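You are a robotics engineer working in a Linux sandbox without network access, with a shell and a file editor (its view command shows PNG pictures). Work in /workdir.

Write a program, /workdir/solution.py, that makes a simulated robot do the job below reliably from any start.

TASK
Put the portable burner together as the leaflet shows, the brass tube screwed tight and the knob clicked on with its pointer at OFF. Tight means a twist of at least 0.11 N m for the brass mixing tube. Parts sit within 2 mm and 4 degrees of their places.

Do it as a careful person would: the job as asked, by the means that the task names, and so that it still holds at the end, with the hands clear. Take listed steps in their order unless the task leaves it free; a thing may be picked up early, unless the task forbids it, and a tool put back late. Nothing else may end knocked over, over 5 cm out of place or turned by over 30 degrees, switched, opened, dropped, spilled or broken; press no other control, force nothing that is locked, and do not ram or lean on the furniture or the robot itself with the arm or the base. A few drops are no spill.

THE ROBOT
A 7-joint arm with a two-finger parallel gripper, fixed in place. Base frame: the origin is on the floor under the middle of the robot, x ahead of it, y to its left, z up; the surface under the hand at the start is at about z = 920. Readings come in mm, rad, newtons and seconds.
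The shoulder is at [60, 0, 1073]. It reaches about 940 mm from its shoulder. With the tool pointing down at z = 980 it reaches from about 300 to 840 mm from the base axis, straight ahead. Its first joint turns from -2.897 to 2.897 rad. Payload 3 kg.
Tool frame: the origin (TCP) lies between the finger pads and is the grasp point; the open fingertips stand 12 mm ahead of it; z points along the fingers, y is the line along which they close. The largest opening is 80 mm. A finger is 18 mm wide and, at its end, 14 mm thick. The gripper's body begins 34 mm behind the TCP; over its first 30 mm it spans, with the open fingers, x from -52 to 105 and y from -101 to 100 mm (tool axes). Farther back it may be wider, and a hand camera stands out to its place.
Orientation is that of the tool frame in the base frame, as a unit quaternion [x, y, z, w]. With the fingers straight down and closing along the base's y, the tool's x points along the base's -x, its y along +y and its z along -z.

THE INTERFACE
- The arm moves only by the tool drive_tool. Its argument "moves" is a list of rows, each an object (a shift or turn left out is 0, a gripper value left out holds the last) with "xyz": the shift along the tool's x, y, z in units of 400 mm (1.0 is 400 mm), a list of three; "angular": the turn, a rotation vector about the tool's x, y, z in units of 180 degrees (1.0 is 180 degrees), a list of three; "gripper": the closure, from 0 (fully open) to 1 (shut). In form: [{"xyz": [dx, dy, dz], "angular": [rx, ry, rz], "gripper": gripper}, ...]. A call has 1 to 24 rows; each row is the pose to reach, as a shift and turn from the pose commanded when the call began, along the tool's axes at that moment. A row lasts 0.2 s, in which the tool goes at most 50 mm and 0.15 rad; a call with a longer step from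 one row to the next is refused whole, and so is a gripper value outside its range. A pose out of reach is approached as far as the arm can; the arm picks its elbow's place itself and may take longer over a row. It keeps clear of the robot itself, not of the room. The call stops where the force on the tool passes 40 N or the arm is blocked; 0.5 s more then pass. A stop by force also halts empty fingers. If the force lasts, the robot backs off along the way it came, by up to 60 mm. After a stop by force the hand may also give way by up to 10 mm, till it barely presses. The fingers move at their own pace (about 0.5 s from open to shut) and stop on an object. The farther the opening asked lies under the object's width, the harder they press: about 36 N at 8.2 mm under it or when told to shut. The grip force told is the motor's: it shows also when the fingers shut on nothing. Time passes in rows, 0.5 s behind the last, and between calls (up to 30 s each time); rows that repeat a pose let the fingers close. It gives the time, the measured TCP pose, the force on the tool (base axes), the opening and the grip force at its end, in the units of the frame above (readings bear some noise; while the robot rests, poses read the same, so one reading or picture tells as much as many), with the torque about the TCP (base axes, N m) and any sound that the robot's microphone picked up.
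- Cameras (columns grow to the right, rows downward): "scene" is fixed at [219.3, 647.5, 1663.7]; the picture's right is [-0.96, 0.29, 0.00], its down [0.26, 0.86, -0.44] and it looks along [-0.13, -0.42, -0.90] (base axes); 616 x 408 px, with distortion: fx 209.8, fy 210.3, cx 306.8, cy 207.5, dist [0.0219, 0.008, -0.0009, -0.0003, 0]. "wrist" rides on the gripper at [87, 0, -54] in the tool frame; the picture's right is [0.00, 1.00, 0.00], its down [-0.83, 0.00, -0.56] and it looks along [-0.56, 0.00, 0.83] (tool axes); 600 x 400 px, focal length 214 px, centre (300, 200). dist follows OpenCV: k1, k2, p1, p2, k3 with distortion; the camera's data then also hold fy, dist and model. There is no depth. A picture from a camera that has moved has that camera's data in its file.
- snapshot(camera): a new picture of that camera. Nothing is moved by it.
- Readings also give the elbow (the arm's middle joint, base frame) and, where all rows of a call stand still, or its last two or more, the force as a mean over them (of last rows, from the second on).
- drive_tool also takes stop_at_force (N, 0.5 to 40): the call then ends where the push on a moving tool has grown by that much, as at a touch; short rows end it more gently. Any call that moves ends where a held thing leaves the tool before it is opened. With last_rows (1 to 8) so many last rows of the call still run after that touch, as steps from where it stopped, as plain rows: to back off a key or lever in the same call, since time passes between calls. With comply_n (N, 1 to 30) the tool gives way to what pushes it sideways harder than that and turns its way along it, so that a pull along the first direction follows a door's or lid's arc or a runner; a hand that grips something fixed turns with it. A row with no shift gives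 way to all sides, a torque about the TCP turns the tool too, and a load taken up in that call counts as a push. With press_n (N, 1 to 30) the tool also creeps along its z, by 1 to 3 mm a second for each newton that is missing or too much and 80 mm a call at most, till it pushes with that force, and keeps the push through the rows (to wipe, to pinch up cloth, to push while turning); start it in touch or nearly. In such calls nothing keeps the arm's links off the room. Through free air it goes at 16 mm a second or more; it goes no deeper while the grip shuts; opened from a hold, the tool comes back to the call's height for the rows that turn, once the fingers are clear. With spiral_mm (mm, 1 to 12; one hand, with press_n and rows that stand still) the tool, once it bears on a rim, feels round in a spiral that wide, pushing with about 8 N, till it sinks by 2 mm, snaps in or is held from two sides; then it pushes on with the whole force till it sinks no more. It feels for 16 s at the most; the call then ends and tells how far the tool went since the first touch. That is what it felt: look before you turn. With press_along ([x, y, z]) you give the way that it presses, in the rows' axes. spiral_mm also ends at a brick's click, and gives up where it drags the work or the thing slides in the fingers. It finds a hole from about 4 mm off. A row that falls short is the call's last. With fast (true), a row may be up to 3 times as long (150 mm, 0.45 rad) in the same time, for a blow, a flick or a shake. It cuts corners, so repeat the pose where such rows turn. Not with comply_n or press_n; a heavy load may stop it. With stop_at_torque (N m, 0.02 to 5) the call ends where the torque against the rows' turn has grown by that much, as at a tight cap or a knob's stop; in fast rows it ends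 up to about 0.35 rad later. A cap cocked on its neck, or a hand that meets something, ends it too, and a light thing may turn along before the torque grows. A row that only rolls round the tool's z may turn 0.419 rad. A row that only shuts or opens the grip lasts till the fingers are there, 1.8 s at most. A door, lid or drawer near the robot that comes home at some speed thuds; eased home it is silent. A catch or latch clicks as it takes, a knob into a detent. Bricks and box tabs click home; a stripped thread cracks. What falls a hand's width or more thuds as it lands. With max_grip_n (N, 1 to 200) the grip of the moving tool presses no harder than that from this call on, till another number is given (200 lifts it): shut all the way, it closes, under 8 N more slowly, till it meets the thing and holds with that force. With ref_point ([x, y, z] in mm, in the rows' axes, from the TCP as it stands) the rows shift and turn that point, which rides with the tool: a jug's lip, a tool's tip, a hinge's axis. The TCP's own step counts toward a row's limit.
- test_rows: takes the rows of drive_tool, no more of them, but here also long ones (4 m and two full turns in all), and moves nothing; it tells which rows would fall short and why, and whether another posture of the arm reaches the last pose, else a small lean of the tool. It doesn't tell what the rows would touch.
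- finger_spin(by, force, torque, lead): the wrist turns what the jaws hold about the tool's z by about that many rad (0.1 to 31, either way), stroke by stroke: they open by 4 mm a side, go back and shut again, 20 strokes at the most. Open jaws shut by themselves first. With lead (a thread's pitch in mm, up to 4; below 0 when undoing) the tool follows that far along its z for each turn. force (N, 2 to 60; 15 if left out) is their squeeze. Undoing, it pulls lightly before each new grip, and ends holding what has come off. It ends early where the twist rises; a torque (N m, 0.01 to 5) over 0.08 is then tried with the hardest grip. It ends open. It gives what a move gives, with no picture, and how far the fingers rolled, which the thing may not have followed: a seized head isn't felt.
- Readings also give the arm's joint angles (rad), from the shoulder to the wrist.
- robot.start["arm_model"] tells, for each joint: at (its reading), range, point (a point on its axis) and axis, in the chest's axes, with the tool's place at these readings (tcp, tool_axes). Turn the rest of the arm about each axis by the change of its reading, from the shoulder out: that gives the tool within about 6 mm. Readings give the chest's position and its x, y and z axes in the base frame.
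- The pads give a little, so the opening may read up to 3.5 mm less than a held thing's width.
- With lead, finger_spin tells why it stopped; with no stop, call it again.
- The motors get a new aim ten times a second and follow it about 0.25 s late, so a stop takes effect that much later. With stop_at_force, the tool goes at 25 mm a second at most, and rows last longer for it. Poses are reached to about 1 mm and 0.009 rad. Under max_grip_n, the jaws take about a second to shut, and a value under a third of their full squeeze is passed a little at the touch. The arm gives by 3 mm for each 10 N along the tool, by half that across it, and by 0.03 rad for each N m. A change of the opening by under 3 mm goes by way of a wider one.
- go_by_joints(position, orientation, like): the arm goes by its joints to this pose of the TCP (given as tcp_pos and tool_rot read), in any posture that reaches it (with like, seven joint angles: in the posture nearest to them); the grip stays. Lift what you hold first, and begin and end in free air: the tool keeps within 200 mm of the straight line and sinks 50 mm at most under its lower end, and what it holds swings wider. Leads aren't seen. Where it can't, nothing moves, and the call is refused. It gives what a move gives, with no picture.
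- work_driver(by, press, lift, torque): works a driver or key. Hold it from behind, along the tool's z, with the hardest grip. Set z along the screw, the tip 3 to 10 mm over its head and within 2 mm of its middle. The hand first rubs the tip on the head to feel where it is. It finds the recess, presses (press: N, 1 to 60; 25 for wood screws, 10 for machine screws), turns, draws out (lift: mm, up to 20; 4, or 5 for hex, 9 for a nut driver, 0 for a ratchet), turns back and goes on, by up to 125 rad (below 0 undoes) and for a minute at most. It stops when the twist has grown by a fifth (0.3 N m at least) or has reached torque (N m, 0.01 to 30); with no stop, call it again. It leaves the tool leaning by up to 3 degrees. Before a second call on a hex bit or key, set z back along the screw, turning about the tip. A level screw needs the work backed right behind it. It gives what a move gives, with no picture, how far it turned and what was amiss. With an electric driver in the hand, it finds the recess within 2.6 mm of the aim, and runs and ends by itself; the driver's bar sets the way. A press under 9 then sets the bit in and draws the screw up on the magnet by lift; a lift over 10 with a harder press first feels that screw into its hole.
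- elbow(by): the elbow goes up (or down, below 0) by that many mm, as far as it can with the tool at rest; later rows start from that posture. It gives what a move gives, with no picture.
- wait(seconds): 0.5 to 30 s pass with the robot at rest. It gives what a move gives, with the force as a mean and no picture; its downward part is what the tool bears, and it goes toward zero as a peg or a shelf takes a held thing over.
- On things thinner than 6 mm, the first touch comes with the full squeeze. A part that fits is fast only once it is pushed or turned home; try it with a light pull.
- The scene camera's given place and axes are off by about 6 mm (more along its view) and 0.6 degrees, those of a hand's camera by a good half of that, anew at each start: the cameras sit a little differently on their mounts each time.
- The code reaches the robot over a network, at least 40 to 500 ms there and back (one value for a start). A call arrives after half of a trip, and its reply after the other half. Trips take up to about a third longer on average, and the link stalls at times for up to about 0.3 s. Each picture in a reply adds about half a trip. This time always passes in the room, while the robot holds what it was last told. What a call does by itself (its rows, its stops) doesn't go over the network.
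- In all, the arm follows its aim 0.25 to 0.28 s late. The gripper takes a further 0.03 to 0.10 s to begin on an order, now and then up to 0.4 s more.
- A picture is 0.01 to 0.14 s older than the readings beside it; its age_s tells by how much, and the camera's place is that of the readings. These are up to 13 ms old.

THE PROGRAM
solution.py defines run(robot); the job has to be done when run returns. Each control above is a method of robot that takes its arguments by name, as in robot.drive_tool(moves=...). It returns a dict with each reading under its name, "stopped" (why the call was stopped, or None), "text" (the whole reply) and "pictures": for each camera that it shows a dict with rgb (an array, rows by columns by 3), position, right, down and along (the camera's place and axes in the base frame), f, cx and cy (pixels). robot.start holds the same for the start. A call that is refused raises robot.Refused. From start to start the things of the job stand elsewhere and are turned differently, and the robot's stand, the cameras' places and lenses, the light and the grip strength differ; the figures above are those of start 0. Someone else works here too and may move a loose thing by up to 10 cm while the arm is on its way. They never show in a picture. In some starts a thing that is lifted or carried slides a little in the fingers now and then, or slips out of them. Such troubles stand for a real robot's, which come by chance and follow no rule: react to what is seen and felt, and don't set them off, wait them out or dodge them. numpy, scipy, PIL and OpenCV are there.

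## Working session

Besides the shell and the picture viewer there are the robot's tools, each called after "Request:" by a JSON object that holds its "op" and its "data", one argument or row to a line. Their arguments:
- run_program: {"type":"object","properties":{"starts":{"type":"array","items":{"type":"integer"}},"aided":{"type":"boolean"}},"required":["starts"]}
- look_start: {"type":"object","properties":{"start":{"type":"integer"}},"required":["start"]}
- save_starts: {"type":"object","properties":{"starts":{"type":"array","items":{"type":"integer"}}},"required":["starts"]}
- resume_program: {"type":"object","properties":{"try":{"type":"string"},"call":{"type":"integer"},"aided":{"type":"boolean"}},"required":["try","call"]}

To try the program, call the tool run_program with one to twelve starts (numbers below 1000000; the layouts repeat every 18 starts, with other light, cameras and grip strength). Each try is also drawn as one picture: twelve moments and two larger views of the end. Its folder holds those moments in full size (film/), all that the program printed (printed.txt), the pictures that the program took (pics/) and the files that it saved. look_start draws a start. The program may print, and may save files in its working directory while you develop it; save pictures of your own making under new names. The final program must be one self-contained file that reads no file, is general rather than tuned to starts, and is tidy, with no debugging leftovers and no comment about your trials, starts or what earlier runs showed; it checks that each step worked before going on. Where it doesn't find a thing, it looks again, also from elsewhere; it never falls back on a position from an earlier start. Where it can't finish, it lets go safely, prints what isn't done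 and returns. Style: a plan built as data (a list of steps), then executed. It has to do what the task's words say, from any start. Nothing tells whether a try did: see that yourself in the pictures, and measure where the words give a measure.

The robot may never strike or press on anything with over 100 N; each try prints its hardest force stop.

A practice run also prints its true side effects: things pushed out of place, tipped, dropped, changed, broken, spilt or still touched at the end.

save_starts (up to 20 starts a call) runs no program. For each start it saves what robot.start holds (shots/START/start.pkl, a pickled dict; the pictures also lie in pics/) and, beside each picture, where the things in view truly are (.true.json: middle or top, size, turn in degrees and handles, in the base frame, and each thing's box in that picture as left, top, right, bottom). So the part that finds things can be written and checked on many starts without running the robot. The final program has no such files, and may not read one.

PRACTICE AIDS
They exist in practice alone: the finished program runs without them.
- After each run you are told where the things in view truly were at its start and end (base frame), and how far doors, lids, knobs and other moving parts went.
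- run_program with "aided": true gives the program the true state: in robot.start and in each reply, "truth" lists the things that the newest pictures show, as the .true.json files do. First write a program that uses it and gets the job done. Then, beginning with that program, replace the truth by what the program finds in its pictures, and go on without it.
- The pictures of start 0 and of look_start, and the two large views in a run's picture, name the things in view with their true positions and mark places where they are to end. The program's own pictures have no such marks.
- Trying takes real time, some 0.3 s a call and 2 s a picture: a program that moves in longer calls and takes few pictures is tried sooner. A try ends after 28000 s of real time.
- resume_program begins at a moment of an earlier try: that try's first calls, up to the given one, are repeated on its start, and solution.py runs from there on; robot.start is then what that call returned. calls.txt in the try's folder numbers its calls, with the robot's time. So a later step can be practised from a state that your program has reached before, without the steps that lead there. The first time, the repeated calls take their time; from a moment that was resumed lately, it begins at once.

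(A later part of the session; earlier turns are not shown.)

```bash
cd /workdir && cat src/27_scene.py src/25_relief.py
```

```text
# ---------------------------------------------------------------- what is known of the scene

SURE = 0.47       # the least score at which a thing counts as found
FEW = 12          # edge points; with no more than these, a fit tells nothing
LEVEL = [pose()]
ASKEW = [pose(turn=tilt * heading(way)) for tilt, step in ((16, 60), (32, 36)) for way in range(0, 360, step)]


class Thing:
    """A thing and where it was last seen: in the base frame, or on what carries it."""

    def __init__(self, kind, place=None, on=None):
        self.kind, self.place, self.on = kind, place, on
        self.leads = []    # if it has gone from there, the places where it may be

    @property
    def known(self):
        return self.place is not None and not self.leads and (not isinstance(self.on, Thing) or self.on.known)

    @property
    def pose(self):
        return self.place if self.on is None else self.on.pose @ self.place

    def put(self, T, on=None):
        self.place, self.on, self.leads = T if on is None else inv(on.pose) @ T, on, []

    def lose(self, leads=None):
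        self.put(self.pose)
        self.leads = leads or [self.pose]


class Scene:
    def __init__(self):
        kinds = [CASE, REST, WALL, HOB, LEAFLET, DRIP_RING, LARGE_CROWN, CAP_RING, SMALL_CROWN, TUBE, KNOB, SMALL_CAP]
        self.things = [Thing(kind) for kind in kinds]
        self.case, self.rest = self.things[:2]
        self.things += [Thing(WOK_FINGER, slot, self.rest) for slot in REST_SLOTS]
        self.mishaps = []    # the poses that the tool was bound for when something went wrong

    def of(self, kind):
        return [thing for thing in self.things if thing.kind is kind]

    def bodies(self, *but):
        """The things' shapes and poses; the case is too tall to be left out even while its place is in doubt."""
        return [(thing.kind.shape, thing.pose) for thing in self.things
                if thing not in but and (thing.known or self.case in (thing, thing.on))]

    def riders(self, thing):
        return [other for other in self.things if other.on is thing]

    def pattern(self, thing):
        """What to look for: the thing's plainest features and all that it carries."""
        return (thing.kind.pattern or thing.kind.shape) + [
            solid for rider in self.riders(thing) for solid in moved(rider.kind.shape, rider.place)]

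    def judge(self, thing, views, T, slack=3):
        """Fits a thing near the pose T, keeping it on what it rests on."""
        kind, riders = thing.kind, self.riders(thing)
        others = self.bodies(thing, *riders)
        if kind is CASE:
            others += [(rider.kind.shape, T @ rider.place) for rider in riders]
            return fit(views, kind.shape, T, [slack, slack, 0, 0, 0, slack / 2], others)
        if not isinstance(kind, Part):
            return fit(views, self.pattern(thing), T, [slack, slack, 0, 0, 0, slack / 2], others)
        if kind is WOK_FINGER:
            return fit(views, kind.shape, T, [2, 2, 0.3, 1, 1, 2], others)
        found = fit(views, self.pattern(thing), T, [slack, slack, 0, 0, 0, 0], others, (5, 3, 2, 2))
        if kind is KNOB:
            found = fit(views, kind.shape, turn_to_pointer(views, found.pose), [1, 1, 0, 0, 0, 0], others, (3, 2, 2))
        return found

    def search(self, thing, views, frame, xs, ys, step=3, yaws=(0,), least=SURE):
        """Looks for a thing that stands on the counter, within a rectangle of the frame; tells whether it was found."""
        others = self.bodies(thing, *self.riders(thing))
        spots = grid(frame, xs, ys, step, CASE_Z if thing is self.case else TABLE_Z)
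        small = isinstance(thing.kind, Part)
        if small:
            spots = spots[Relief(others).room(spots) >= 8]
        scanner, best = Scanner(views, others, step), 0
        for yaw in yaws:
            scanner.scan(self.pattern(thing), flat(0, 0, 0, yaw_of(frame) + yaw), spots)
        for match, T in scanner.best(5 if small else 1, 15):
            found = self.judge(thing, views, T, step)
            sure = 0.6 * found.share + 0.4 * likeness(views, thing.kind.shape, found.pose, others) if small else found.share
            if found.count > FEW and match > (SURE if small else 0.3) and sure > least and match * sure > best:
                best = match * sure
                thing.put(found.pose)
        return best > 0

    def search_fallen(self, thing, views, place, tilts, seats):
        """Looks around a place for a part that lies on whatever is there, tilted so, or in one of the seats."""
        kind, others = thing.kind, self.bodies(thing)
        relief, scanner, rim = Relief(others), Scanner(views, others, 5, any_ground=True), rim_points(kind.shape, 8)
        spots = grid(flat(*place[:3, 3]), (-135, 135), (-135, 135), 5, TABLE_Z)
        for lying in kind.ways_to_lie(15):
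            level = -relief.fall(apply(lying, rim) + spots[:, None])
            for tilt in tilts:
                height = -relief.fall(apply(tilt @ lying, rim) + spots[:, None])
                scanner.scan(kind.shape, tilt @ lying, (spots + np.outer(height, (0, 0, 1)))[height < level + 3])
        fits = [fit(views, kind.shape, T, [6, 6, 4, 10, 10, 10], others, (8, 6, 4, 3, 2, 2)) for _, T in scanner.best(20, 6)]
        fits = [found for found in fits if abs(relief.fall(apply(found.pose, rim))) < 7]
        fits += [fit(views, kind.shape, T, [2, 2, 1, 2, 2, 2], others) for T in seats]
        twins = [twin.pose for twin in self.of(kind) if twin.known]
        fits = [found for found in fits if found.share > 0.72 and found.evidence > 100
                and all(apart(found.pose, twin) > 12 for twin in twins)]
        if fits:
            thing.put(max(fits, key=lambda found: found.evidence).pose)
        return thing.known

    def inspect(self, thing, views):
        """Fits a part that should be in its seat; only a tall one shows how it leans."""
        if thing.kind is KNOB:
            return self.judge(thing, views, thing.pose)
        slack = [2, 2, 0.5, 2, 2, 2] if thing.kind is WOK_FINGER else [2, 2, 0, 0, 0, 0]
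        return fit(views, thing.kind.shape, thing.pose, slack, self.bodies(thing), (6, 4, 3, 2, 2, 2))


# ---------------------------------------------------------------- room to move

class Relief:
    """The heights of the bodies as seen from above, grown by each of several margins."""
    CELL = 2
    CORNER, SIZE = np.array([-400, -1000]), np.array([760, 1000])
    MARGINS = np.array([0, 2, 4, 6, 8, 12, 16, 20])

    def __init__(self, bodies):
        heights = np.zeros(self.SIZE, np.float32)
        for shape, T in bodies:
            rim = apply(T, rim_points(shape, 5))
            (x0, y0), (x1, y1) = self.cells(rim.min(0) - 20), self.cells(rim.max(0) + 20)
            places = np.moveaxis(np.mgrid[x0:x1, y0:y1], 0, -1) * self.CELL + self.CORNER
            eye = np.array([0, 0, 1e6])
            rays = unit(np.c_[places.reshape(-1, 2), np.full(places.size // 2, TABLE_Z)] - eye)
            top = eye[2] + rays[:, 2] * cast(eye, rays, [(shape, T)])[0]
            heights[x0:x1, y0:y1] = np.maximum(heights[x0:x1, y0:y1], top.reshape(places.shape[:2]))
        self.floor = np.maximum(cv2.erode(heights, np.ones((3, 3))), TABLE_Z)
        sizes = 2 * self.MARGINS[1:] // self.CELL + 1
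        self.heights = np.stack([cv2.dilate(heights, cv2.getStructuringElement(cv2.MORPH_ELLIPSE, (size, size))) + margin
                                 for size, margin in zip(sizes, self.MARGINS[1:])], -1)

    def cells(self, points):
        return np.clip(np.round((points[..., :2] - self.CORNER) / self.CELL), 0, self.SIZE - 1).astype(int)

    def fall(self, points):
        """How far each set of points would fall till one of them comes to rest on something."""
        cells = self.cells(points)
        return (points[..., 2] - self.floor[cells[..., 0], cells[..., 1]]).min(-1)

    def room(self, points):
        """For each point, the widest margin that it keeps from the bodies and from the space under them."""
        cells = self.cells(points)
        return self.MARGINS[(points[..., 2:] > self.heights[cells[..., 0], cells[..., 1]]).sum(-1)]
```

```bash
cd /workdir && cat src/45_steps.py src/50_job.py
```

```text
# ---------------------------------------------------------------- the plan

@dataclass(eq=False)
class Step:
    part: Part
    seat: np.ndarray          # in the case's frame
    finish: str = "let_go"    # the method of Job that takes over once the part is set down
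    proud: float = 0          # how far over its seat the part rests till it is made fast
    covered: bool = True      # whether later parts come to lie over it

    def accepts(self, off):
        """Whether the part sits right with this pose in its seat's frame; one with play has to be nearer."""
        turned = len(self.part.turns) == 1 and abs(yaw_of(off)) > 3.2
        return np.hypot(*off[:2, 3]) < (1.6 if self.finish == "centre" else 2) and tilt_of(off) < 3 and not turned


PLAN = [
    Step(TUBE, flat(0, 0, 4), "screw_tight", proud=4),
    Step(DRIP_RING, flat(0, 0, 0), "centre"),
    Step(LARGE_CROWN, flat(0, 0, 4)),
    Step(CAP_RING, flat(0, 0, 22), "centre"),
    Step(SMALL_CROWN, flat(0, 0, 20)),
    Step(SMALL_CAP, flat(0, 0, 42), covered=False),
    *(Step(WOK_FINGER, flat(0, 0, 0, angle) @ pose((102, 0, 0)), covered=False) for angle in SLOT_ANGLES),
    Step(KNOB, flat(0, -118, 2, 90), "click_on", proud=12, covered=False),
]

# Where the hand looks from: x and y in the case's frame, the height, and the yaw against the case's y.
OUTLOOKS = {"left": (-400, -110, 1230, 0), "middle": (0, -110, 1230, 0),
            "right": (210, -110, 1230, 0), "side": (130, 30, 1200, -60)}
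CLOSE_LOOKS = [(0, 0, 1090, yaw) for yaw in (-55, 55, 165)]

# What is looked for first in which pictures: within which x and y of the case's frame, how finely, at which yaws.
LEFT, RIGHT = ("left",), ("right", "side")
SEARCHES = [
    (WALL, RIGHT, (330, 620), (0, 0), 4, range(-16, 17, 2)),
    (LEAFLET, RIGHT, (40, 340), (100, 420), 8, range(-32, 33, 4)),
    (REST, RIGHT, (130, 440), (-180, 300), 8, range(-90, 90, 8)),
    (HOB, LEFT, (-440, -440), (-20, 320), 4, range(-16, 17, 2)),
    *((part, LEFT, (-780, -130), (-280, 160), 3, (0,)) for part in (DRIP_RING, LARGE_CROWN, CAP_RING)),
    *((part, RIGHT, (-60, 500), (-280, 340), 3, (0,)) for part in (SMALL_CROWN, TUBE, KNOB, SMALL_CAP)),
]

# The places that are gone through for a thing that isn't near where it should be, in the case's frame.
SWEEP = [(0, -20), (240, -100), (440, -100), (280, 170), (20, 200), (-240, -60), (-460, -60), (-680, -60)]
SIDES = (0, 70, -70)    # the hand's yaws for looking at a place


# ---------------------------------------------------------------- doing the job

ATTEMPTS = 8
NEAR = 17     # over a seat, where a part is still clear of it
SLIDES = [pose((x, 0, z), (0, turn, 0)) for x in (0, -4, 4) for z in (0, 4) for turn in (0, -10, 10)]


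class Job:
    def __init__(self, robot):
        self.arm, self.scene = Arm(robot), Scene()
        self.case = self.scene.case
        self.done = {}        # the thing that each finished step has fitted
        self.amiss = []       # a step for each time that its part was seen to sit wrong
        self.vacated = []     # the places on the counter that parts were taken from
        self.hold = self.source = None    # how the held part is held, and where it came from

    # ------------------------------------------------------------ getting about

    @property
    def held(self):
        return next(iter(self.scene.riders(self.arm)), None)

    def outlook(self, x, y, z, yaw):
        return tool_down(apply(self.case.pose, (x, y, z - CASE_Z)), yaw_of(self.case.pose) + 90 + yaw)

    @property
    def hub(self):
        return self.outlook(*OUTLOOKS["middle"])

    def go(self, goal, *pace, **options):
        if self.arm.move(goal, *pace, **options):
            raise Setback(self.arm.reply["stopped"].split(";")[0])

    def travel(self, goal, gap=None):
        """Goes up, across and down to the goal, clear of everything; the fingers open to gap on the way across."""
        arm, held = self.arm, self.held
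        points = [HAND_POINTS, finger_points(arm.gap), finger_points(gap or arm.gap)]
        if held:
            points.append(apply(held.place, rim_points(held.kind.shape, 8)))
        route = choose_route(Relief(self.scene.bodies(held)), np.concatenate(points), arm.pose, goal, self.hub)
        if route is None:
            raise Setback("there is no free way")
        for corner in route:
            self.go(corner, gap=gap if apart(corner, arm.pose) > 3 or corner is route[-1] else None)
        if abs(arm.reply["joint angles"][2]) > 0.7 and goal[2, 3] > 1080:
            arm.call("elbow", by=150)

    # ------------------------------------------------------------ finding things

    def sight_case(self):
        """Finds the case by its four slots, and its front by the red mark."""
        arm, start = self.arm, self.arm.pose
        for turn in (0, 45, -45, 90, 0):
            view = arm.look()
            goal = tool_down(start[:3, 3] + (0, 0, 80), tool_yaw(start) + turn)
            if self.scene.search(self.case, [view], flat(*start[:3, 3]), (-250, 450), (-480, 480), 8, range(0, 90, 6), 0.35):
                T = turn_to_mark([view], self.case.pose)
                if T is not None:
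                    return self.case.put(T)
                goal = tool_down((*self.case.pose[:2, 3] - (110, 0), start[2, 3]), turn)
            self.go(goal)
        raise Stuck("the case is not in sight")

    def calibrate(self):
        """Fits the case and the camera's seat on the hand to pictures from all round."""
        views = []
        for outlook in (OUTLOOKS["middle"], *CLOSE_LOOKS):
            self.go(self.outlook(*outlook))
            views.append(self.arm.look())
            if len(views) == 1:
                self.refit_case(views, 8)
        found = fit(views, CASE.shape, self.case.pose, [6, 6, 0, 0, 0, 3], (), (10, 8, 6, 4, 3, 2, 2, 2),
                    mount_slack=[3, 3, 5, 0.5, 0.5, 0.5])
        if found.share < 0.7:
            raise Setback("the case doesn't fit its pictures")
        self.case.put(found.pose)
        self.arm.mount = self.arm.mount @ found.mount

    def survey(self):
        """Finds the case, then the parts and what stands around them."""
        self.sight_case()
        self.calibrate()
        for nearer in (0, 40):
            views = {}
            for kind, names, *where in SEARCHES:
                thing = self.scene.of(kind)[0]
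                for name in names:
                    if name not in views and not thing.known:
                        self.go(self.outlook(*np.add(OUTLOOKS[name], (0, 0, -nearer, nearer / 2))))
                        views[name] = self.arm.look()
                if not thing.known:
                    self.scene.search(thing, [views[name] for name in names], self.case.pose, *where)

    def refit_case(self, views, slack=3):
        """Follows the case if it has been nudged; tells whether it shows about where it was."""
        found = self.scene.judge(self.case, views, self.case.pose, slack)
        if found.share > SURE:
            self.case.put(found.pose)
        return found.share > SURE

    def look_at(self, place, side):
        relief, inward = Relief(self.scene.bodies(self.held)), unit((self.hub - place)[:3, 3] * (1, 1, 0))
        spots = [flat(*place[:2, 3], 1150) @ pose(by * inward) for by in range(40, 700, 40)]
        tools = [tool_down(spot[:3, 3], bearing(spot) + side) for spot in spots]
        self.travel(min(tools, key=lambda T: strain(relief, T) + apart(T, place) / 60))
        return self.arm.look()

    def find(self, thing, places):
        """Looks for a thing around these places, from one side after another; tells whether it was found."""
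        small, views = isinstance(thing.kind, Part), [[] for _ in places]
        step, yaws = (3, (0,)) if small else (8, range(-90, 90, 6) if thing.place is None else range(-42, 43, 6))
        for side in SIDES:
            for place, taken in zip(places, views):
                taken.append(self.look_at(place, side))
                frame = flat(*place[:3, 3], 0 if thing.place is None else yaw_of(thing.pose))
                if thing.kind is not WOK_FINGER and self.scene.search(thing, taken, frame, (-150, 150), (-150, 150), step, yaws):
                    return True
        seats = [self.case.pose @ step.seat for step in PLAN if step.part is thing.kind]
        seats += [self.scene.rest.pose @ slot for slot in REST_SLOTS if thing.kind is WOK_FINGER]
        return small and any(self.scene.search_fallen(thing, taken, place, tilts, seats)
                             for tilts in (LEVEL, ASKEW) for place, taken in zip(places, views))

    def locate(self, thing):
        """Makes sure that a thing's place is known, if need be by going through the whole counter."""
        if thing.on:
            self.locate(thing.on)
        sweep = [self.case.pose @ pose((x, y, 0)) for x, y in SWEEP]
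        if not (thing.known or self.find(thing, thing.leads) or self.find(thing, sweep)):
            raise Stuck(f"the {thing.kind.name} is not to be seen")

    def doubts(self, view, place):
        """The loose things near a place that don't show in a view where they were."""
        loose = [thing for thing in self.scene.things if thing.known and thing.on is None
                 and thing.kind not in (WALL, HOB, LEAFLET) and apart(thing.pose, place) < 220]
        judged = [(thing, self.scene.judge(thing, [view], thing.pose)) for thing in loose]
        return [thing for thing, found in judged
                if found.count > 2 * FEW and (found.share < 0.4 or apart(found.pose, thing.pose) > 6)]

    # ------------------------------------------------------------ picking up

    def stops(self, thing):
        """Ways to set a part down at the most open of the places that have come free."""
        relief, rim = Relief(self.scene.bodies(thing)), rim_points(thing.kind.shape, 8)
        around = np.concatenate([radius * heading(ALL_ROUND) for radius in (40, 80, 120)])
        spots = sorted(self.vacated, key=lambda T: -relief.room(apply(T, around)).mean())[:2]
        poses = [flat(*spot[:2, 3], TABLE_Z) @ way for spot in spots for way in thing.kind.ways_to_lie(30)]
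        return [Thing(thing.kind, T) for T in poses if relief.room(apply(T, rim)).min() > 0]

    def easiest(self, things, seat):
        """The best grasp on any of the things; if that is an awkward one, a detour is weighed against it."""
        for thing in things:
            self.locate(thing)
        grasp = min((choose_grasp(self.scene, thing, seat) for thing in things), key=lambda grasp: grasp.cost)
        if grasp.cost > 3 * DETOUR:
            grasp = choose_grasp(self.scene, grasp.thing, seat, self.stops(grasp.thing))
        if grasp.cost == np.inf:
            raise Setback("there is no room for the hand")
        return grasp

    def approach(self, things, seat):
        """Goes over the easiest of the things to take to the seat; gives the grasp and a picture."""
        checked = []
        while True:
            grasp = self.easiest(things, seat)
            self.travel(at_height(grasp.tool(HOVER), 1110), grasp.opening)
            view = self.arm.look()
            doubtful = [thing for thing in self.doubts(view, grasp.tool()) if thing not in checked]
            if not doubtful:
                return grasp, view
            for thing in doubtful:
                thing.lose()
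                self.find(thing, thing.leads)
            checked += doubtful

    def pick_up(self, things, seat):
        """Takes the easiest of the things; gives where to set it down: in the seat, or at a stop on the way."""
        arm, scene = self.arm, self.scene
        grasp, above = self.approach(things, seat)
        thing, hold = grasp.thing, grasp.hold
        self.go(grasp.tool(HOVER))
        views = [above, arm.look()]
        found = scene.judge(thing, views if thing.kind is WOK_FINGER else views[1:], thing.pose)
        if found.share < 0.3 and thing.on is not self.case:
            carried_off = thing.on and scene.judge(thing.on, views[1:], thing.on.pose).share < 0.4
            (thing.on if carried_off else thing).lose()
            raise Setback("it is not where it was")
        if found.share >= 0.3:
            thing.put(found.pose, thing.on)
        self.go(grasp.tool(HOVER - 20), 12)
        if np.linalg.norm((arm.pose - arm.goal)[:3, 3]) > 8:
            raise Setback("the arm falls short of it")
        if arm.move(grasp.tool(), 6, stop_at_force=6) and (arm.pose - grasp.tool())[2, 3] > 2:
            thing.lose()
            raise Setback("the fingers met something")
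        arm.settle(grasp.tool())
        arm.open_to(0)
        if not hold.suits(arm.gap):
            arm.open_to(grasp.opening)
            thing.lose()
            raise Setback("the fingers didn't close on it")
        self.hold, self.source = hold, thing.pose
        if thing.pose[2, 3] < TABLE_Z + 1:
            self.vacated.append(thing.pose)
        off = inv(arm.pose) @ grasp.tool()
        thing.place, thing.on = pose(off[:3, 3] * (1, 0, 1), turn_of(off) * (0, 1, 0)) @ inv(grasp.grip), arm
        self.draw_up()
        return grasp.seat

    def draw_up(self):
        """Lifts the held part off what it rests on; leaves it there if it is caught."""
        where = Thing(self.held.kind, self.held.pose)
        if self.arm.lift(20, 10, stop_at_force=12):
            self.check_hold()
            self.let_go(where)
            raise Setback("it is caught")

    def check_hold(self, view=None):
        """Makes sure that the part is still in the fingers, and follows it if it is seen to have slid."""
        held = self.held
        if not self.hold.suits(self.arm.gap):
            raise Setback("it has slipped from the fingers")
        if view and held.kind is KNOB:
            held.put(turn_to_pointer([view], held.pose), self.arm)
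        if not self.hold.shows:
            return
        view, others = view or self.arm.look(), self.scene.bodies(held)
        for slides in (SLIDES[:1], SLIDES):
            starts = [view.tool @ slide @ held.place for slide in slides]
            found = best_fit([view], held.kind.shape, starts, [3, 0.5, 3, 1, 5, 1], others, frame=view.tool)
            if found.share > 0.55 and found.count > 2 * FEW:
                way, sight = (found.pose - held.pose)[:3, 3], unit(found.pose[:3, 3] - view.eye)
                turn = turn_of(found.pose @ inv(held.pose))
                if np.linalg.norm(way - 0.7 * sight * (way @ sight)) > 0.7 or np.linalg.norm(turn) > 2:
                    swing = bearing_in(found.pose, view.tool) - bearing_in(held.pose, view.tool)
                    held.put(found.pose @ flat(0, 0, 0, swing * (len(held.kind.turns) > 1)), self.arm)
                return

    # ------------------------------------------------------------ setting down

    def tool_for(self, seat, height=0):
        """The tool's pose that has the held part at a height over a seat."""
        return shifted(seat.pose @ inv(self.held.place), (0, 0, height))

    def miss(self, seat):
        """How far the held part's foot is from a seat, along the base's axes."""
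        return (self.held.pose - seat.pose)[:3, 3]

    def press(self, rows, force, **options):
        down = self.arm.aim[:3, :3].T @ (0, 0, -1)
        self.arm.drive([self.arm.aim] * rows, press_n=force, press_along=down.tolist(), **options)

    def bring_over(self, seat):
        """Carries the held part over a seat, and measures both."""
        for _ in range(3):
            self.travel(self.tool_for(seat, HOVER))
            view = self.arm.look()
            self.check_hold(view)
            if seat.on is None or self.refit_case([view]):
                return
            self.case.lose()
            self.locate(self.case)
        raise Setback("the case doesn't show clearly")

    def set_down(self, seat, proud):
        """Lowers the held part into its seat by feel: with a touch, then a push, then feeling around."""
        arm = self.arm
        for _ in range(2):
            self.bring_over(seat)
            if not arm.move(self.tool_for(seat, NEAR), 6, stop_at_force=4):
                arm.settle(self.tool_for(seat, NEAR))
                arm.lift(-NEAR - 5, 2, stop_at_force=4)
                for rows, options, bound in ((0, {}, 1.8), (8, {}, 1.8), (3, {"spiral_mm": 3}, 3.5)):
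                    if rows:
                        self.press(rows, 7, **options)
                    self.check_hold()
                    if self.miss(seat)[2] < proud + bound:
                        return
            self.draw_up()
        raise Setback("it doesn't go into its place")

    def put_aside(self, seat):
        self.set_down(seat, proud=8)
        self.let_go(seat)
        self.withdraw()

    # ------------------------------------------------------------ finishing a step

    def let_go(self, seat):
        held = self.held
        self.arm.open_to(self.arm.gap + self.hold.release)
        held.place, held.on = seat.place, seat.on

    def withdraw(self):
        self.go(shifted(self.arm.aim, (0, 0, HOVER)), 10)

    def centre(self, seat):
        """Shifts the held part to the middle of the play that it has in its seat."""
        for bound in np.linspace(0.7, 1.1, 7):
            off = self.miss(seat) * (1, 1, 0)
            if np.linalg.norm(off) < bound:
                break
            self.arm.move(shifted(self.arm.aim, (0, 0, 2.5) - 0.8 * off), 2, stop_at_force=5)
            self.arm.lift(-5, 1.5, stop_at_force=3)
            self.arm.look()
        self.let_go(seat)

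    def screw_tight(self, seat):
        """Stands the hand upright over the tube and spins it down the three turns of its thread."""
        arm, tube = self.arm, self.held
        self.let_go(seat)
        upright = tool_down(apply(seat.pose, (0, 0, 28)), bearing(seat.pose) + 45)
        self.go(upright, 10)
        arm.settle(upright)
        rolled = 0
        for _ in range(3):
            reply = arm.call("finger_spin", by=22, force=20, torque=0.16, lead=1.0)
            rolled += reply["fingers rolled"]
            if "rose to the torque" in reply["text"]:
                break
        else:
            raise Setback("it doesn't get tight")
        if rolled < 14:
            arm.call("finger_spin", by=-rolled - 2, force=20, lead=-1.0)
            arm.open_to(TUBE.holds[0].opening)
            tube.put(shifted(seat.pose, (0, 0, 4)), self.case)
            raise Setback("it jams on its thread")

    def click_on(self, seat):
        """Presses the knob down till it is heard to snap on."""
        for rows, force, options in ((10, 11, {}), (3, 8, {"spiral_mm": 3}), (10, 16, {})):
            self.press(rows, force, **options)
            self.check_hold()
            if self.arm.catch == "snap" and self.miss(seat)[2] < 5:
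                return self.let_go(seat)
        self.draw_up()
        raise Setback("it doesn't click on")

    def check_seats(self, steps, views, least=1):
        """Looks at fitted parts, if in doubt from more sides; a step whose part is seen to sit wrong is undone."""
        sides, doubtful = list(SIDES), dict.fromkeys(steps)
        while doubtful and sides:
            while len(views) < least:
                views.append(self.look_at(self.case.pose, sides.pop(0)))
            least += 1
            self.refit_case(views)
            fits = {step: self.scene.inspect(self.done[step], views) for step in doubtful}
            doubtful = {step: found for step, found in fits.items() if found.share < 0.4 or found.count < 3 * FEW
                        or not step.accepts(inv(self.done[step].pose) @ found.pose)}
        for step, found in doubtful.items():
            if found.count < 3 * FEW or 0.3 < found.share < 0.4:
                continue
            self.amiss.append(step)
            if self.amiss.count(step) > 2 or step.part is TUBE and found.share > 0.3:
                print(f"The {step.part.name} may not sit right.")
            elif found.share > 0.3:
                self.done.pop(step).put(found.pose, self.case)
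            else:
                self.done.pop(step).lose()
        if any(step not in self.done for step in steps):
            raise Setback("a part doesn't sit right")

    # ------------------------------------------------------------ the steps

    def fit_part(self, step):
        things = [thing for thing in self.scene.of(step.part) if thing not in self.done.values()]
        loose = [thing for thing in things if thing.on is not self.scene.rest][:1]
        for _ in range(4):
            seat = self.pick_up(loose or things, Thing(step.part, step.seat, self.case))
            thing = self.held
            if seat.on is self.case:
                break
            self.put_aside(seat)
            loose = [thing]
        else:
            raise Setback("it can't be gripped as its seat needs")
        self.set_down(seat, step.proud)
        getattr(self, step.finish)(seat)
        self.withdraw()
        self.done[step] = thing
        self.check_seats([step], [] if step.part is WOK_FINGER else [self.arm.look()])

    def free_hand(self):
        """Puts down what is held, or notes along which way it was lost."""
        held = self.held
        if held and self.hold.suits(self.arm.gap):
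            relief = Relief(self.scene.bodies(held))
            seats = [Thing(held.kind, stop.pose @ flat(0, 0, 0, turn))
                     for stop in self.stops(held) or [Thing(held.kind, self.source)] for turn in held.kind.turns]
            self.put_aside(min(seats, key=lambda seat: strain(relief, self.tool_for(seat), self.scene.mishaps)))
        elif held:
            way = (held.pose - self.source)[:3, 3] * (1, 1, 0)
            beyond, count = held.pose[:3, 3] + 70 * unit(way), int((np.linalg.norm(way) + 70) / 220 + 1.5)
            held.lose([flat(*at) for at in np.linspace(beyond, self.source[:3, 3], 2 * count + 1)[1::2]])

    def persist(self, action, *arguments):
        """Carries an action out, beginning anew after each setback."""
        for _ in range(ATTEMPTS):
            try:
                self.free_hand()
                return action(*arguments)
            except Setback as setback:
                print(f"Trying again: {setback}.")
                self.scene.mishaps.append(self.arm.goal)
        raise Stuck("too many attempts have failed")

    @property
    def todo(self):
        return [step for step in PLAN if step not in self.done]

    def advance(self):
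        """Does the first step that is open; after the last, looks the whole burner over."""
        if self.todo:
            self.fit_part(self.todo[0])
        if not self.todo:
            self.check_seats([step for step in PLAN if not step.covered], [], least=2)
            if self.arm.catch != "snap":
                del self.done[PLAN[-1]]
                raise Setback("the knob has come loose")

    def leave(self):
        """Takes the hand clear, empty."""
        arm = self.arm
        with suppress(Setback, Stuck):
            self.free_hand()
        with suppress(Setback):
            if self.held:
                arm.lift(TABLE_Z - arm.pose[2, 3], 5, stop_at_force=4)
                arm.open_to(arm.gap + self.hold.release)
            arm.move(at_height(arm.aim, max(arm.aim[2, 3], 1150)), stop_at_force=15)


def run(robot):
    job = Job(robot)
    try:
        job.persist(job.survey)
        while job.todo:
            job.persist(job.advance)
        print("The burner is put together.")
    except Stuck as reason:
        print(f"Stopped: {reason}. Not fitted: " + ", ".join(step.part.name for step in job.todo) + ".")
    job.leave()
```

```bash
cd /workdir && cat src/20_vision.py src/22_search.py
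```

```text
# ---------------------------------------------------------------- fitting outlines to pictures

def given_pose(picture):
    """Where the robot holds a picture's camera to have been."""
    left, _, right = np.linalg.svd(np.stack([picture[k] for k in ("right", "down", "along")], 1))
    T = pose(picture["position"])
    T[:3, :3] = left @ right
    return T


class View:
    """One picture of the hand's camera, with the tool's pose and opening."""

    def __init__(self, picture, mount, tool, gap):
        self.rgb = np.asarray(picture["rgb"], np.float32)
        self.given = given_pose(picture)
        self.camera = self.given @ mount
        self.focal = picture["f"]
        self.centre = np.array([picture["cx"], picture["cy"]]) - 0.5
        self.tool = tool
        self.own = [(gripper_shape(gap), self.tool)]

    @property
    def eye(self):
        return self.camera[:3, 3]

    def pixels(self, points, camera=None):
        q = apply(inv(self.camera if camera is None else camera), points)
        return q[..., :2] / np.maximum(q[..., 2:], 1.0) * self.focal + self.centre

    def rays(self, pixels):
        return unit(np.c_[(pixels - self.centre) / self.focal, np.ones(len(pixels))]) @ self.camera[:3, :3].T

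    def slopes(self, blur):
        """The colours' change along columns and rows, as a share of the brightness there."""
        soft = cv2.GaussianBlur(self.rgb, (0, 0), blur)
        return np.stack(np.gradient(soft, axis=(1, 0)), 2) / (20 + soft.mean(2))[..., None, None]

    def within(self, pixels, margin=3):
        return ((pixels > margin) & (pixels < np.array(self.rgb.shape[1::-1]) - 1 - margin)).all(-1)

    def colours(self, pixels, image=None):
        image = self.rgb if image is None else image
        at = np.clip(pixels, -9, 9999).reshape(-1, 2).astype(np.float32)
        count = len(at)
        at = np.resize(at, (count // 1024 + 1, 1024, 2))
        found = cv2.remap(image, at, None, cv2.INTER_LINEAR, borderMode=cv2.BORDER_REPLICATE)
        return found.reshape(-1, *image.shape[2:])[:count].reshape(pixels.shape[:-1] + image.shape[2:])


class Outline:
    """Those edges of a body that show in a view as a change of paint."""

    def __init__(self, view, shape, T, others=(), spacing=2.0, whole=False):
        self.view = view
        points, along = [], []
        for solid in shape:
            p, a = solid.edges(apply(inv(T @ solid.at), view.eye), spacing)
            points.append(apply(solid.at, p))
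            along.append(a @ solid.at[:3, :3].T)
        points, along = np.concatenate(points), np.concatenate(along)
        sight = apply(T, points) - view.eye
        depth = np.linalg.norm(sight, axis=1)
        across = unit(np.cross(sight, along @ T[:3, :3].T)) * (depth / view.focal)[:, None]
        bodies = [(shape, T)] + ([] if whole else list(others) + view.own)
        clear = 1.0 if whole else 2.2
        rays = unit(np.concatenate([sight + k * across for k in (0.15, -0.15, clear, -clear)]))
        far, paint, owner = (a.reshape(4, -1) for a in cast(view.eye, rays, bodies))
        first = far[:2].argmin(0), np.arange(len(points))
        lighter = np.subtract(owner[0] == 0, owner[1] == 0, dtype=int) * (paint[0] == paint[1])
        mix = CONTRAST[paint[0], paint[1]] + np.outer(lighter, GREY)    # of two things alike, the nearer is better lit
        keep = (owner[first] == 0) & (abs(far[first] - depth) < 4) & mix.any(1)
        keep &= (paint[0] == paint[2]) & (paint[1] == paint[3]) & (whole | view.within(view.pixels(sight + view.eye), 5))
        self.points, self.along, self.mix = points[keep], along[keep], mix[keep]
        self.across = across[keep] @ T[:3, :3]

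    def normals(self, T, camera=None):
        """The way across each edge in the picture, towards the side that its mix makes higher."""
        at, along, side = (self.view.pixels(apply(T, self.points + step), camera)
                           for step in (0, 0.1 * self.along, self.across))
        normal = unit(along - at)[:, ::-1] * (1, -1)
        return normal * np.sign(((side - at) * normal).sum(1))[:, None]

    def search(self, T, reach, camera=None):
        """Looks across each edge for its step in colour, up to reach pixels away."""
        at = self.view.pixels(apply(T, self.points), camera)
        self.normal = self.normals(T, camera)
        along = self.normal[:, ::-1] * (1, -1)
        steps = np.arange(-reach - 2, reach + 2.1, 0.5)
        line = at[:, None] + steps[:, None] * self.normal[:, None]
        colour = sum(self.view.colours(line + k * along[:, None]) for k in (-1, 0, 1)) / 3
        rise = 2 * ndimage.gaussian_filter1d((colour * self.mix[:, None]).sum(2), 1.2, order=1, mode="nearest")
        rise = np.maximum(rise, -0.5 * rise)    # a gleam can reverse a step
        peak = (rise >= np.roll(rise, 1, 1)) & (rise >= np.roll(rise, -1, 1)) & (abs(steps) <= reach)
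        best = np.clip((peak * rise * np.exp(-0.5 * (steps / reach) ** 2)).argmax(1), 1, len(steps) - 2)
        rows = np.arange(len(at))
        before, top, after = (rise[rows, best + k] for k in (-1, 0, 1))
        self.strength = np.where(peak[rows, best], top, 0) / (20 + colour[rows, best].mean(1))
        offset = steps[best] + 0.25 * np.clip((before - after) / np.minimum(before - 2 * top + after, -1e-6), -2, 2)
        self.found = at + offset[:, None] * self.normal
        self.weight = np.clip((self.strength - 0.015) / 0.08, 0, 1)

    def misses(self, T, camera=None):
        return ((self.view.pixels(apply(T, self.points), camera) - self.found) * self.normal).sum(1)


@dataclass
class Fit:
    pose: np.ndarray
    share: float      # of the edge points, the share that lies on a step in colour
    count: int        # how many edge points showed
    mount: np.ndarray

    @property
    def evidence(self):
        """How many more edge points are in place than are not."""
        return self.count * (2 * self.share - 1)


def fit(views, shape, T, slack, others=(), reaches=(8, 4, 2, 2), frame=None, mount_slack=None):
    """Fits a body's pose to the views.

    slack is how far each of its three shifts and turns may be off (0: it is known), along the base's axes
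    or those of frame. With mount_slack, the camera's seat on the hand is fitted as well.
    """
    frame = pose(T[:3, 3]) if frame is None else frame
    slack = np.concatenate([slack, np.zeros(6) if mount_slack is None else mount_slack])
    free = slack > 0

    def unpack(x):
        full = np.zeros(12)
        full[free] = x * slack[free]
        return frame @ pose(full[:3], full[3:6]) @ inv(frame) @ T, pose(full[6:9], full[9:])

    def misses(x):
        body, mount = unpack(x)
        return np.concatenate([o.misses(body, o.view.camera @ mount) for o in outlines])

    x, outlines = np.zeros(free.sum()), []
    for k, reach in enumerate(reaches):
        body, mount = unpack(x)
        if k % 2 == 0:
            outlines = [o for o in (Outline(v, shape, body, others) for v in views) if len(o.points)]
            if not outlines:
                return Fit(T, 0.0, 0, np.eye(4))
        for o in outlines:
            o.search(body, reach, o.view.camera @ mount)
        weight = np.concatenate([o.weight for o in outlines])
        for scale in (reach / 2, reach / 3, reach / 4, reach / 5):
            r = misses(x)
            J = np.stack([misses(x + 0.01 * e) - r for e in np.eye(len(x))], 1) / 0.01
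            w = weight / (1 + (r / scale) ** 2) ** 2
            x = x - np.linalg.solve(J.T @ (J * w[:, None]) + np.eye(len(x)), J.T @ (w * r) + x)
    body, mount = unpack(x)
    good = (abs(misses(x)) < 0.9) & (weight > 0.15)
    return Fit(body, good.mean(), len(good), mount)


def best_fit(views, shape, starts, slack, others, **options):
    """The best of the fits from several starting poses."""
    return max((fit(views, shape, T, slack, others, **options) for T in starts), key=lambda found: found.evidence)


# ---------------------------------------------------------------- searching pictures

def depth_map(view, bodies, cell=3):
    """How far the camera sees at each pixel before one of the bodies or the hand is in the way."""
    height, width = view.rgb.shape[:2]
    pixels = np.stack(np.meshgrid(np.arange(1, width, cell), np.arange(1, height, cell)), -1)
    far = cast(view.eye, view.rays(pixels.reshape(-1, 2)), list(bodies) + view.own)[0].reshape(pixels.shape[:2])
    return cv2.resize(np.minimum(far, 1e4), (width, height), interpolation=cv2.INTER_NEAREST)


class Scanner:
    """Scores places for a body by how well its outline would lie along steps in colour."""

    def __init__(self, views, others, step, any_ground=False):
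        self.views, self.step, self.any_ground = views, step, any_ground
        self.depths = [depth_map(view, others) for view in views]
        self.blurs = [max(1, 0.4 * step * view.focal / (view.eye[2] - TABLE_Z)) for view in views]
        self.slopes = [view.slopes(blur) for view, blur in zip(views, self.blurs)]
        self.tried = []

    def scan(self, shape, turn, spots):
        """Tries the body, turned so, at all the spots."""
        tiles = np.unique(np.round(spots[:, :2] / (30 * self.step)), axis=0, return_inverse=True)[1].ravel()
        agree, seen = np.zeros((2, len(spots)))
        for tile in set(tiles):
            members = np.flatnonzero(tiles == tile)
            middle = spots[members].mean(0)
            T = shifted(turn, middle)
            for view, slope, depth, blur in zip(self.views, self.slopes, self.depths, self.blurs):
                outline = Outline(view, shape, T, spacing=self.step, whole=True)
                points = apply(T, outline.points) + (spots[members] - middle)[:, None]
                pixels = view.pixels(points)
                column, row = np.moveaxis(np.clip(pixels + 0.5, 0, np.array(depth.shape[::-1]) - 1).astype(int), -1, 0)
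                shows = view.within(pixels) & (np.linalg.norm(points - view.eye, axis=-1) < depth[row, column] + 5)
                rise = np.einsum("spdc,pc->spd", slope[row, column], outline.mix)
                match = (rise * outline.normals(T)).sum(-1) / (np.linalg.norm(rise, axis=-1) + 0.02 / blur)
                agree[members] += (match ** (1 + self.any_ground) * shows).sum(1) / max(len(outline.points), 1)
                seen[members] += shows.sum(1) / max(len(outline.points), 1)
        score = agree / (seen + 0.25)
        self.tried += [(score[k], shifted(turn, spots[k])) for k in np.argsort(-score)[:60]]

    def best(self, count, gap):
        """The best scores, 1 at most, and their poses, which lie at least gap apart."""
        found = []
        for score, T in sorted(self.tried, key=lambda tried: -tried[0]):
            if len(found) < count and all(apart(T, other) >= gap for _, other in found):
                found.append((score, T))
        return found


def grid(frame, xs, ys, step, z):
    x, y = np.meshgrid(np.arange(xs[0], xs[1] + 1, step), np.arange(ys[0], ys[1] + 1, step))
    spots = apply(frame, np.stack([x.ravel(), y.ravel(), 0 * x.ravel()], 1))
    spots[:, 2] = z
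    return spots


def likeness(views, shape, T, others):
    """How well the colours within and around a body's outline suit its paints, from 0 to 1."""
    tally = {}
    for view in views:
        corners = view.pixels(apply(T, rim_points(shape, 20)))
        low, high = np.maximum(corners.min(0) - 12, 0), np.minimum(corners.max(0) + 12, view.rgb.shape[1::-1])
        pixels = np.stack(np.meshgrid(np.arange(low[0], high[0]), np.arange(low[1], high[1])), -1)
        if not pixels.size:
            continue
        bodies = [(shape, T)] + list(others) + view.own
        _, paint, owner = (a.reshape(pixels.shape[:2]) for a in cast(view.eye, view.rays(pixels.reshape(-1, 2)), bodies))
        away = ndimage.distance_transform_edt(owner != 0)
        around = (owner < 0) & (away > 4) & (away < 12)
        if not (owner == 0).any() or around.sum() < 20:
            continue
        colour = np.log(view.colours(pixels) + 4)
        ratio = colour - np.median(colour[around], 0)
        light, warm = ratio.mean(2), ratio[..., 0] - ratio[..., 2]
        judged = (owner == 0) | (owner < 0) & (away > 1.5) & (away <= 4)
        for kind, (dark, bright, cold, hot) in TINTS.items():
            suits = (light > dark) & (light < bright) & (warm > cold) & (warm < hot)
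            tally.setdefault(kind, []).extend(suits[judged & (paint == kind)])
    return min([np.mean(suits) for suits in tally.values() if len(suits) > 5], default=0.0)


def turn_to_mark(views, T):
    """Of the four ways that the case may stand on its slots, the one with the red mark at OFF; None if it is hidden."""
    poses = [T @ flat(0, 0, 0, turn) for turn in (0, 90, 180, 270)]
    patch = np.add(OFF_MARK, box_points((-8, 8), (-8, 8), (0, 0), 2))
    red = np.array([[np.log(view.colours(view.pixels(apply(T, patch))) + 20) @ (1, -1, 0) for view in views] for T in poses])
    red = (red.max(2) - np.median(red, 2)).max(1)
    return poses[red.argmax()] if red.max() > 0.15 + np.median(red) else None


def turn_to_pointer(views, T):
    """Turns a knob's pose so that its x lies along the white bar on its top, if that shows."""
    def light(way, aside):
        points = apply(T, along[:, None, None] * heading(way) + aside * heading(way + 90) + (0, 0, POINTER_TOP))
        return sum(view.colours(view.pixels(points)).mean(-1) for view in views)

    views = [view for view in views if unit(apply(inv(T), view.eye) - (0, 0, POINTER_TOP))[2] > 0.25]
    if not views:
        return T
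    along, across, ways = np.arange(2, 14.6, 0.5), np.arange(-6, 6.1, 0.25), np.arange(0, 360, 3)
    bar, left, right = (light(ways, aside).mean(0) for aside in (0, 4.5, -4.5))
    T = T @ flat(0, 0, 0, ways[ndimage.gaussian_filter1d(bar - np.maximum(left, right), 2, mode="wrap").argmax()])
    for _ in range(3):
        rise = ndimage.gaussian_filter1d(light(0, across[:, None]), 3, order=1, mode="nearest")
        flanked = np.maximum(rise[:, :-20] - rise[:, 20:], 0) ** 4
        middles = flanked @ across[10:-10] / (flanked.sum(1) + 1e-9)
        T = T @ flat(0, 0, 0, np.degrees(np.polyfit(along, middles, 1)[0]))
    return T
```

```bash
cd /workdir && cat src/30_arm.py src/35_plan.py src/05_paint.py
```

```text
# ---------------------------------------------------------------- moving the arm

REACH, FOLDED = 706, 230    # the greatest and the least stretch


def tool_down(xyz, yaw):
    return flat(*xyz, yaw) @ POINT_DOWN


def tool_yaw(T):
    """The way the hand faces, seen from above: from its camera towards its fingers."""
    return yaw_of(T @ POINT_DOWN)


def bearing(T):
    return bearing_in(pose(SHOULDER), T)


def wrist_turn(T):
    """The hand's yaw against the line from the shoulder; the last joint allows -119 to 209."""
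    return wrap(tool_yaw(T) - bearing(T) - 45) + 45


def stretch(T):
    """How far the wrist's middle joint is from the shoulder."""
    along, across = apply(inv(T), SHOULDER)[2] + 210, np.hypot(*apply(inv(T), SHOULDER)[:2])
    return np.hypot(along, across - 88)


def at_height(T, z):
    """The pose straight above T, leaning outward as far as the arm needs to get there."""
    for lean in range(0, 40, 2):
        raised = pose(turn=lean * heading(bearing(T) - 90)) @ T
        raised[:3, 3] = *T[:2, 3], z
        if stretch(raised) < REACH - 10:
            break
    return raised


def line(start, goal, pace):
    """Poses along a straight line, gentle at both ends, turning the way the wrist allows."""
    spin = wrist_turn(goal) - wrist_turn(start) + wrap(bearing(goal) - bearing(start))
    lean = turn_of(flat(0, 0, 0, -spin) @ goal @ inv(start))
    way = goal[:3, 3] - start[:3, 3]
    need = max(np.linalg.norm(way) / pace, (abs(spin) + np.linalg.norm(lean)) / 8.3)
    count = 1
    while (steps := np.minimum(np.minimum(np.arange(count), np.arange(count)[::-1]) + 1, 3) / 3).sum() < need:
        count += 1
    poses = []
    for share in np.cumsum(steps) / steps.sum():
        T = flat(0, 0, 0, share * spin) @ pose(turn=share * lean) @ start
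        T[:3, 3] = start[:3, 3] + share * way
        poses.append(T)
    return poses


class Arm:
    """The robot, driven by poses in the base frame."""

    def __init__(self, robot):
        self.robot = robot
        self.mount = np.eye(4)    # the camera's true pose against the given one
        self.offsets = []         # the camera's given places on the tool, against the usual one
        self.catch = None         # the last sound of a catch: "snap" as it takes, "pop" as it lets go
        self.note(robot.start)
        self.aim = self.goal = self.pose

    def listen(self, reply):
        for word in re.findall("snap|pop", str(reply.get("heard"))):
            self.catch = word
        return reply

    def note(self, reply):
        self.reply, self.gap = reply, reply["finger_gap"]
        self.pose = pose(reply["tcp_pos"])
        self.pose[:3, :3] = Rotation.from_quat(reply["tool_rot"]).as_matrix()
        return self.listen(reply)

    def ask(self, control, **arguments):
        try:
            return self.note(getattr(self.robot, control)(**arguments))
        except self.robot.Refused as refusal:
            raise Setback(refusal) from None

    def drive(self, poses, gap=None, **options):
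        """Runs through the poses in one call; tells whether it was stopped."""
        rows = []
        for T in poses:
            step = inv(self.aim) @ T
            rows.append({"xyz": (step[:3, 3] / 400).tolist(), "angular": (turn_of(step) / 180).tolist()})
            if gap is not None:
                rows[-1]["gripper"] = float(np.clip(1 - gap / 80, 0, 1))
        reply = self.ask("drive_tool", moves=rows, **options)
        off = inv(poses[-1]) @ self.pose
        lost = reply["stopped"] or "press_n" in options or np.linalg.norm(off[:3, 3]) > 2.5
        trust = 0.7 if np.linalg.norm(step[:3, 3]) > 60 else 0.35
        self.aim = self.pose if lost else poses[-1] @ pose(trust * off[:3, 3], trust * turn_of(off))
        return bool(reply["stopped"])

    def move(self, goal, pace=42, gap=None, **options):
        """Goes straight to the goal at up to pace mm a row; tells whether it was stopped."""
        self.goal, poses = goal, line(self.aim, goal, pace) + [goal]
        while poses:
            if self.drive(poses[:24], gap, **options):
                return True
            poses = line(self.aim, goal, pace) + [goal] if len(poses) > 24 else []
        return False

    def lift(self, by, pace=42, **options):
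        return self.move(shifted(self.aim, (0, 0, by)), pace, **options)

    def settle(self, goal):
        """Makes up for what the arm still lacks of a pose that it has nearly reached."""
        for _ in range(2):
            way, turn = (goal - self.aim)[:3, 3], turn_of(goal @ inv(self.aim))
            if np.linalg.norm(way * (1, 1, 0.4)) > 0.25 or np.linalg.norm(turn) > 0.3:
                self.move(goal, 10)

    def open_to(self, gap):
        self.drive([self.aim], gap)

    def call(self, control, **arguments):
        """Uses one of the robot's own controls."""
        reply = self.ask(control, **arguments)
        self.aim = self.pose
        return reply

    def look(self):
        """Takes a picture; its camera's place tells the tool's pose more finely than the readings do."""
        picture = self.listen(self.robot.snapshot(camera="wrist"))["pictures"]["wrist"]
        self.offsets.append((inv(self.pose) @ given_pose(picture) - CAMERA_ON_TOOL)[:3, 3])
        off = np.mean(self.offsets, 0)
        self.pose = given_pose(picture) @ inv(shifted(CAMERA_ON_TOOL, off * (abs(off) > 0.8)))
        return View(picture, self.mount, self.pose, self.gap)


# ---------------------------------------------------------------- choosing grasps and routes

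HOVER = 40    # over a part or a seat, for the last look before going down
DETOUR = 8    # what it costs to set a part down on its way and grip it anew
ALIKE = np.c_[np.full((3, 3), 0.3), (25, 25, 60)]    # by how much two poses may differ and count as the same try


@dataclass
class Grasp:
    cost: float
    thing: Thing
    hold: Hold
    grip: np.ndarray    # the tool in the part's frame
    turn: np.ndarray    # of the part's frame as it is picked up
    seat: Thing         # the part as it will be set down

    @property
    def opening(self):
        return self.hold.opening_at(self.thing.pose)

    def tool(self, height=0):
        """The tool's pose at the part, or over it on a way along the pads."""
        T = self.thing.pose @ self.turn @ self.grip
        return shifted(T, height * unit((0, 0, 1) - T[2, 1] * T[:3, 1]))


def strain(relief, tool, mishaps=()):
    """How awkward a pose of the tool is: for the wrist, the arm's reach, the room around the hand and by experience."""
    lean, out = 180 - tilt_of(tool), stretch(shifted(tool, (0, 0, HOVER / 2)))
    if lean > 55 or not -100 < wrist_turn(tool) < 190 or not FOLDED < out < REACH:
        return np.inf
    body = apply(tool, HAND_POINTS)
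    room = min(relief.room(body).min(), body[:, 2].min() - TABLE_Z)
    awkward = ((wrist_turn(tool) - 40) / 120) ** 2 + max(0, stretch(shifted(tool, (0, 0, HOVER))) - 675, 290 - out) / 8
    failures = sum((abs(tool - T)[:3] < ALIKE).all() for T in mishaps)
    return 50 / room + awkward + lean ** 2 / 200 + 20 * max(0, failures - 1) if room >= 2 else np.inf


def choose_grasp(scene, thing, seat, stops=()):
    """The easiest way to take a thing towards its seat: straight there, or by way of one or two of the stops."""
    relief, unbuilt = Relief(scene.bodies(thing)), Relief(scene.bodies(thing, *scene.riders(scene.case)))
    ways = [(hold, grip) for hold in thing.kind.holds for grip in hold.grips]
    turns = [flat(0, 0, 0, turn) for turn in thing.kind.turns]

    def cost(place, grip, fingers):
        """At the seat, the fingers needn't keep away from the parts that are fitted around it."""
        tool = place.pose @ grip
        points = apply(tool, fingers)
        rooms = [each.room(points).min() for each in (unbuilt, unbuilt if place is seat else relief)]
        if not rooms[0] or points[:, 2].min() < TABLE_Z + 1:
            return np.inf
        return strain(relief, tool, scene.mishaps) + sum(15 / max(room, 0.5) for room in rooms)

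    def costs(places, gap):
        fingers = {hold: finger_points(gap(hold)) for hold in thing.kind.holds}
        return np.array([[[cost(place, turn @ grip, fingers[hold]) for turn in turns] for hold, grip in ways]
                         for place in places])

    ends = [seat, *stops]
    picking = np.concatenate([costs([start], lambda hold: hold.opening_at(start.pose)) for start in (thing, *stops)])
    placing = costs(ends, lambda hold: hold.width + hold.release)
    onward = np.array([0] + [np.inf] * len(stops))
    for _ in range(3):
        totals = picking.min(2)[:, None] + placing.min(2) + onward[:, None]    # by start, end and way
        onward[1:] = DETOUR + totals[1:].min((1, 2))
    end, way = np.unravel_index(totals[0].argmin(), totals[0].shape)
    placed = Thing(thing.kind, ends[end].place @ turns[placing[end, way].argmin()], ends[end].on)
    return Grasp(totals[0].min(), thing, *ways[way], turns[picking[0, way].argmin()], placed)


def choose_route(relief, points, start, goal, hub):
    """The corners of a way up, across and down that keeps the points, in the tool's frame, clear of everything."""
    def inward(T):
        way = (hub[:3, 3] - T[:3, 3]) * (1, 1, 0)
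        return shifted(T, unit(way) * min(130, np.linalg.norm(way)))

    best, route = np.inf, None
    for z in range(1040, 1260, 25):
        first, last = at_height(start, max(z, start[2, 3])), at_height(goal, max(z, goal[2, 3]))
        for middle in ([], [inward(first)], [inward(last)], [inward(first), inward(last)]):
            corners = [first] + middle + [last]
            poses = [T for a, b in zip(corners, corners[1:]) for T in line(a, b, 30)]
            rooms = np.array([relief.room(apply(T, points)).min() for T in poses])
            cost = ((20 - rooms) ** 2).sum() / 20 + 3 * len(middle) + z / 50
            if rooms.min() > 0 and cost < best and all(-110 < wrist_turn(T) < 200 for T in middle):
                best, route = cost, corners + [goal]
    return route and [b for a, b in zip([start] + route, route) if not np.allclose(a, b, atol=0.01)]


# ---------------------------------------------------------------- paints

COUNTER, IRON, BRASS, BORE, STEEL, RIM, SHADE, WOOD, WHITE, RED, BLUE, HIDDEN = range(12)

GREY, YELLOWNESS, REDNESS = (0.33, 0.34, 0.33), (0.25, 0.15, -1.0), (0.6, -0.6, -0.4)

# A paint's least and greatest lightness and warmth, as logarithms of the ratio to the counter around it.
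TINTS = {COUNTER: (-0.7, 0.5, -0.2, 0.25), IRON: (-9, 0.1, -9, -0.06), BRASS: (-9, 9, 0.3, 9),
         RIM: (0.1, 9, -9, 0), SHADE: (-9, 9, -9, -0.03), WHITE: (0.1, 9, -9, 0)}


def contrast_table():
    """For two paints: the mix of red, green and blue that is higher on the first than on the second."""
    table = np.zeros((HIDDEN + 1, HIDDEN + 1, 3))
    pairs = [(p, IRON, GREY) for p in (STEEL, RIM, WHITE)]
    pairs += [(BRASS, p, YELLOWNESS) for p in (COUNTER, STEEL, RIM, SHADE, BLUE, WHITE)]
    pairs += [(BRASS, p, (0.8, 0.3, -0.5)) for p in (IRON, BORE)]
    pairs += [(COUNTER, IRON, (1.2, 0.3, -0.8)), (WOOD, IRON, (0.7, 0.3, 0)), (WOOD, COUNTER, (0.8, 0.2, -1.0)),
              (RIM, SHADE, GREY), (RIM, COUNTER, (-0.3, 0.2, 0.8)), (RED, STEEL, REDNESS),
              (WHITE, COUNTER, GREY), (WHITE, BLUE, (0.7, 0.3, 0)), (BLUE, COUNTER, (-0.8, 0, 0.7)),
              (BLUE, IRON, (-0.3, 0.2, 0.8))]
    for high, low, mix in pairs:
        table[high, low], table[low, high] = mix, np.negative(mix)
    return table


CONTRAST = contrast_table()
```

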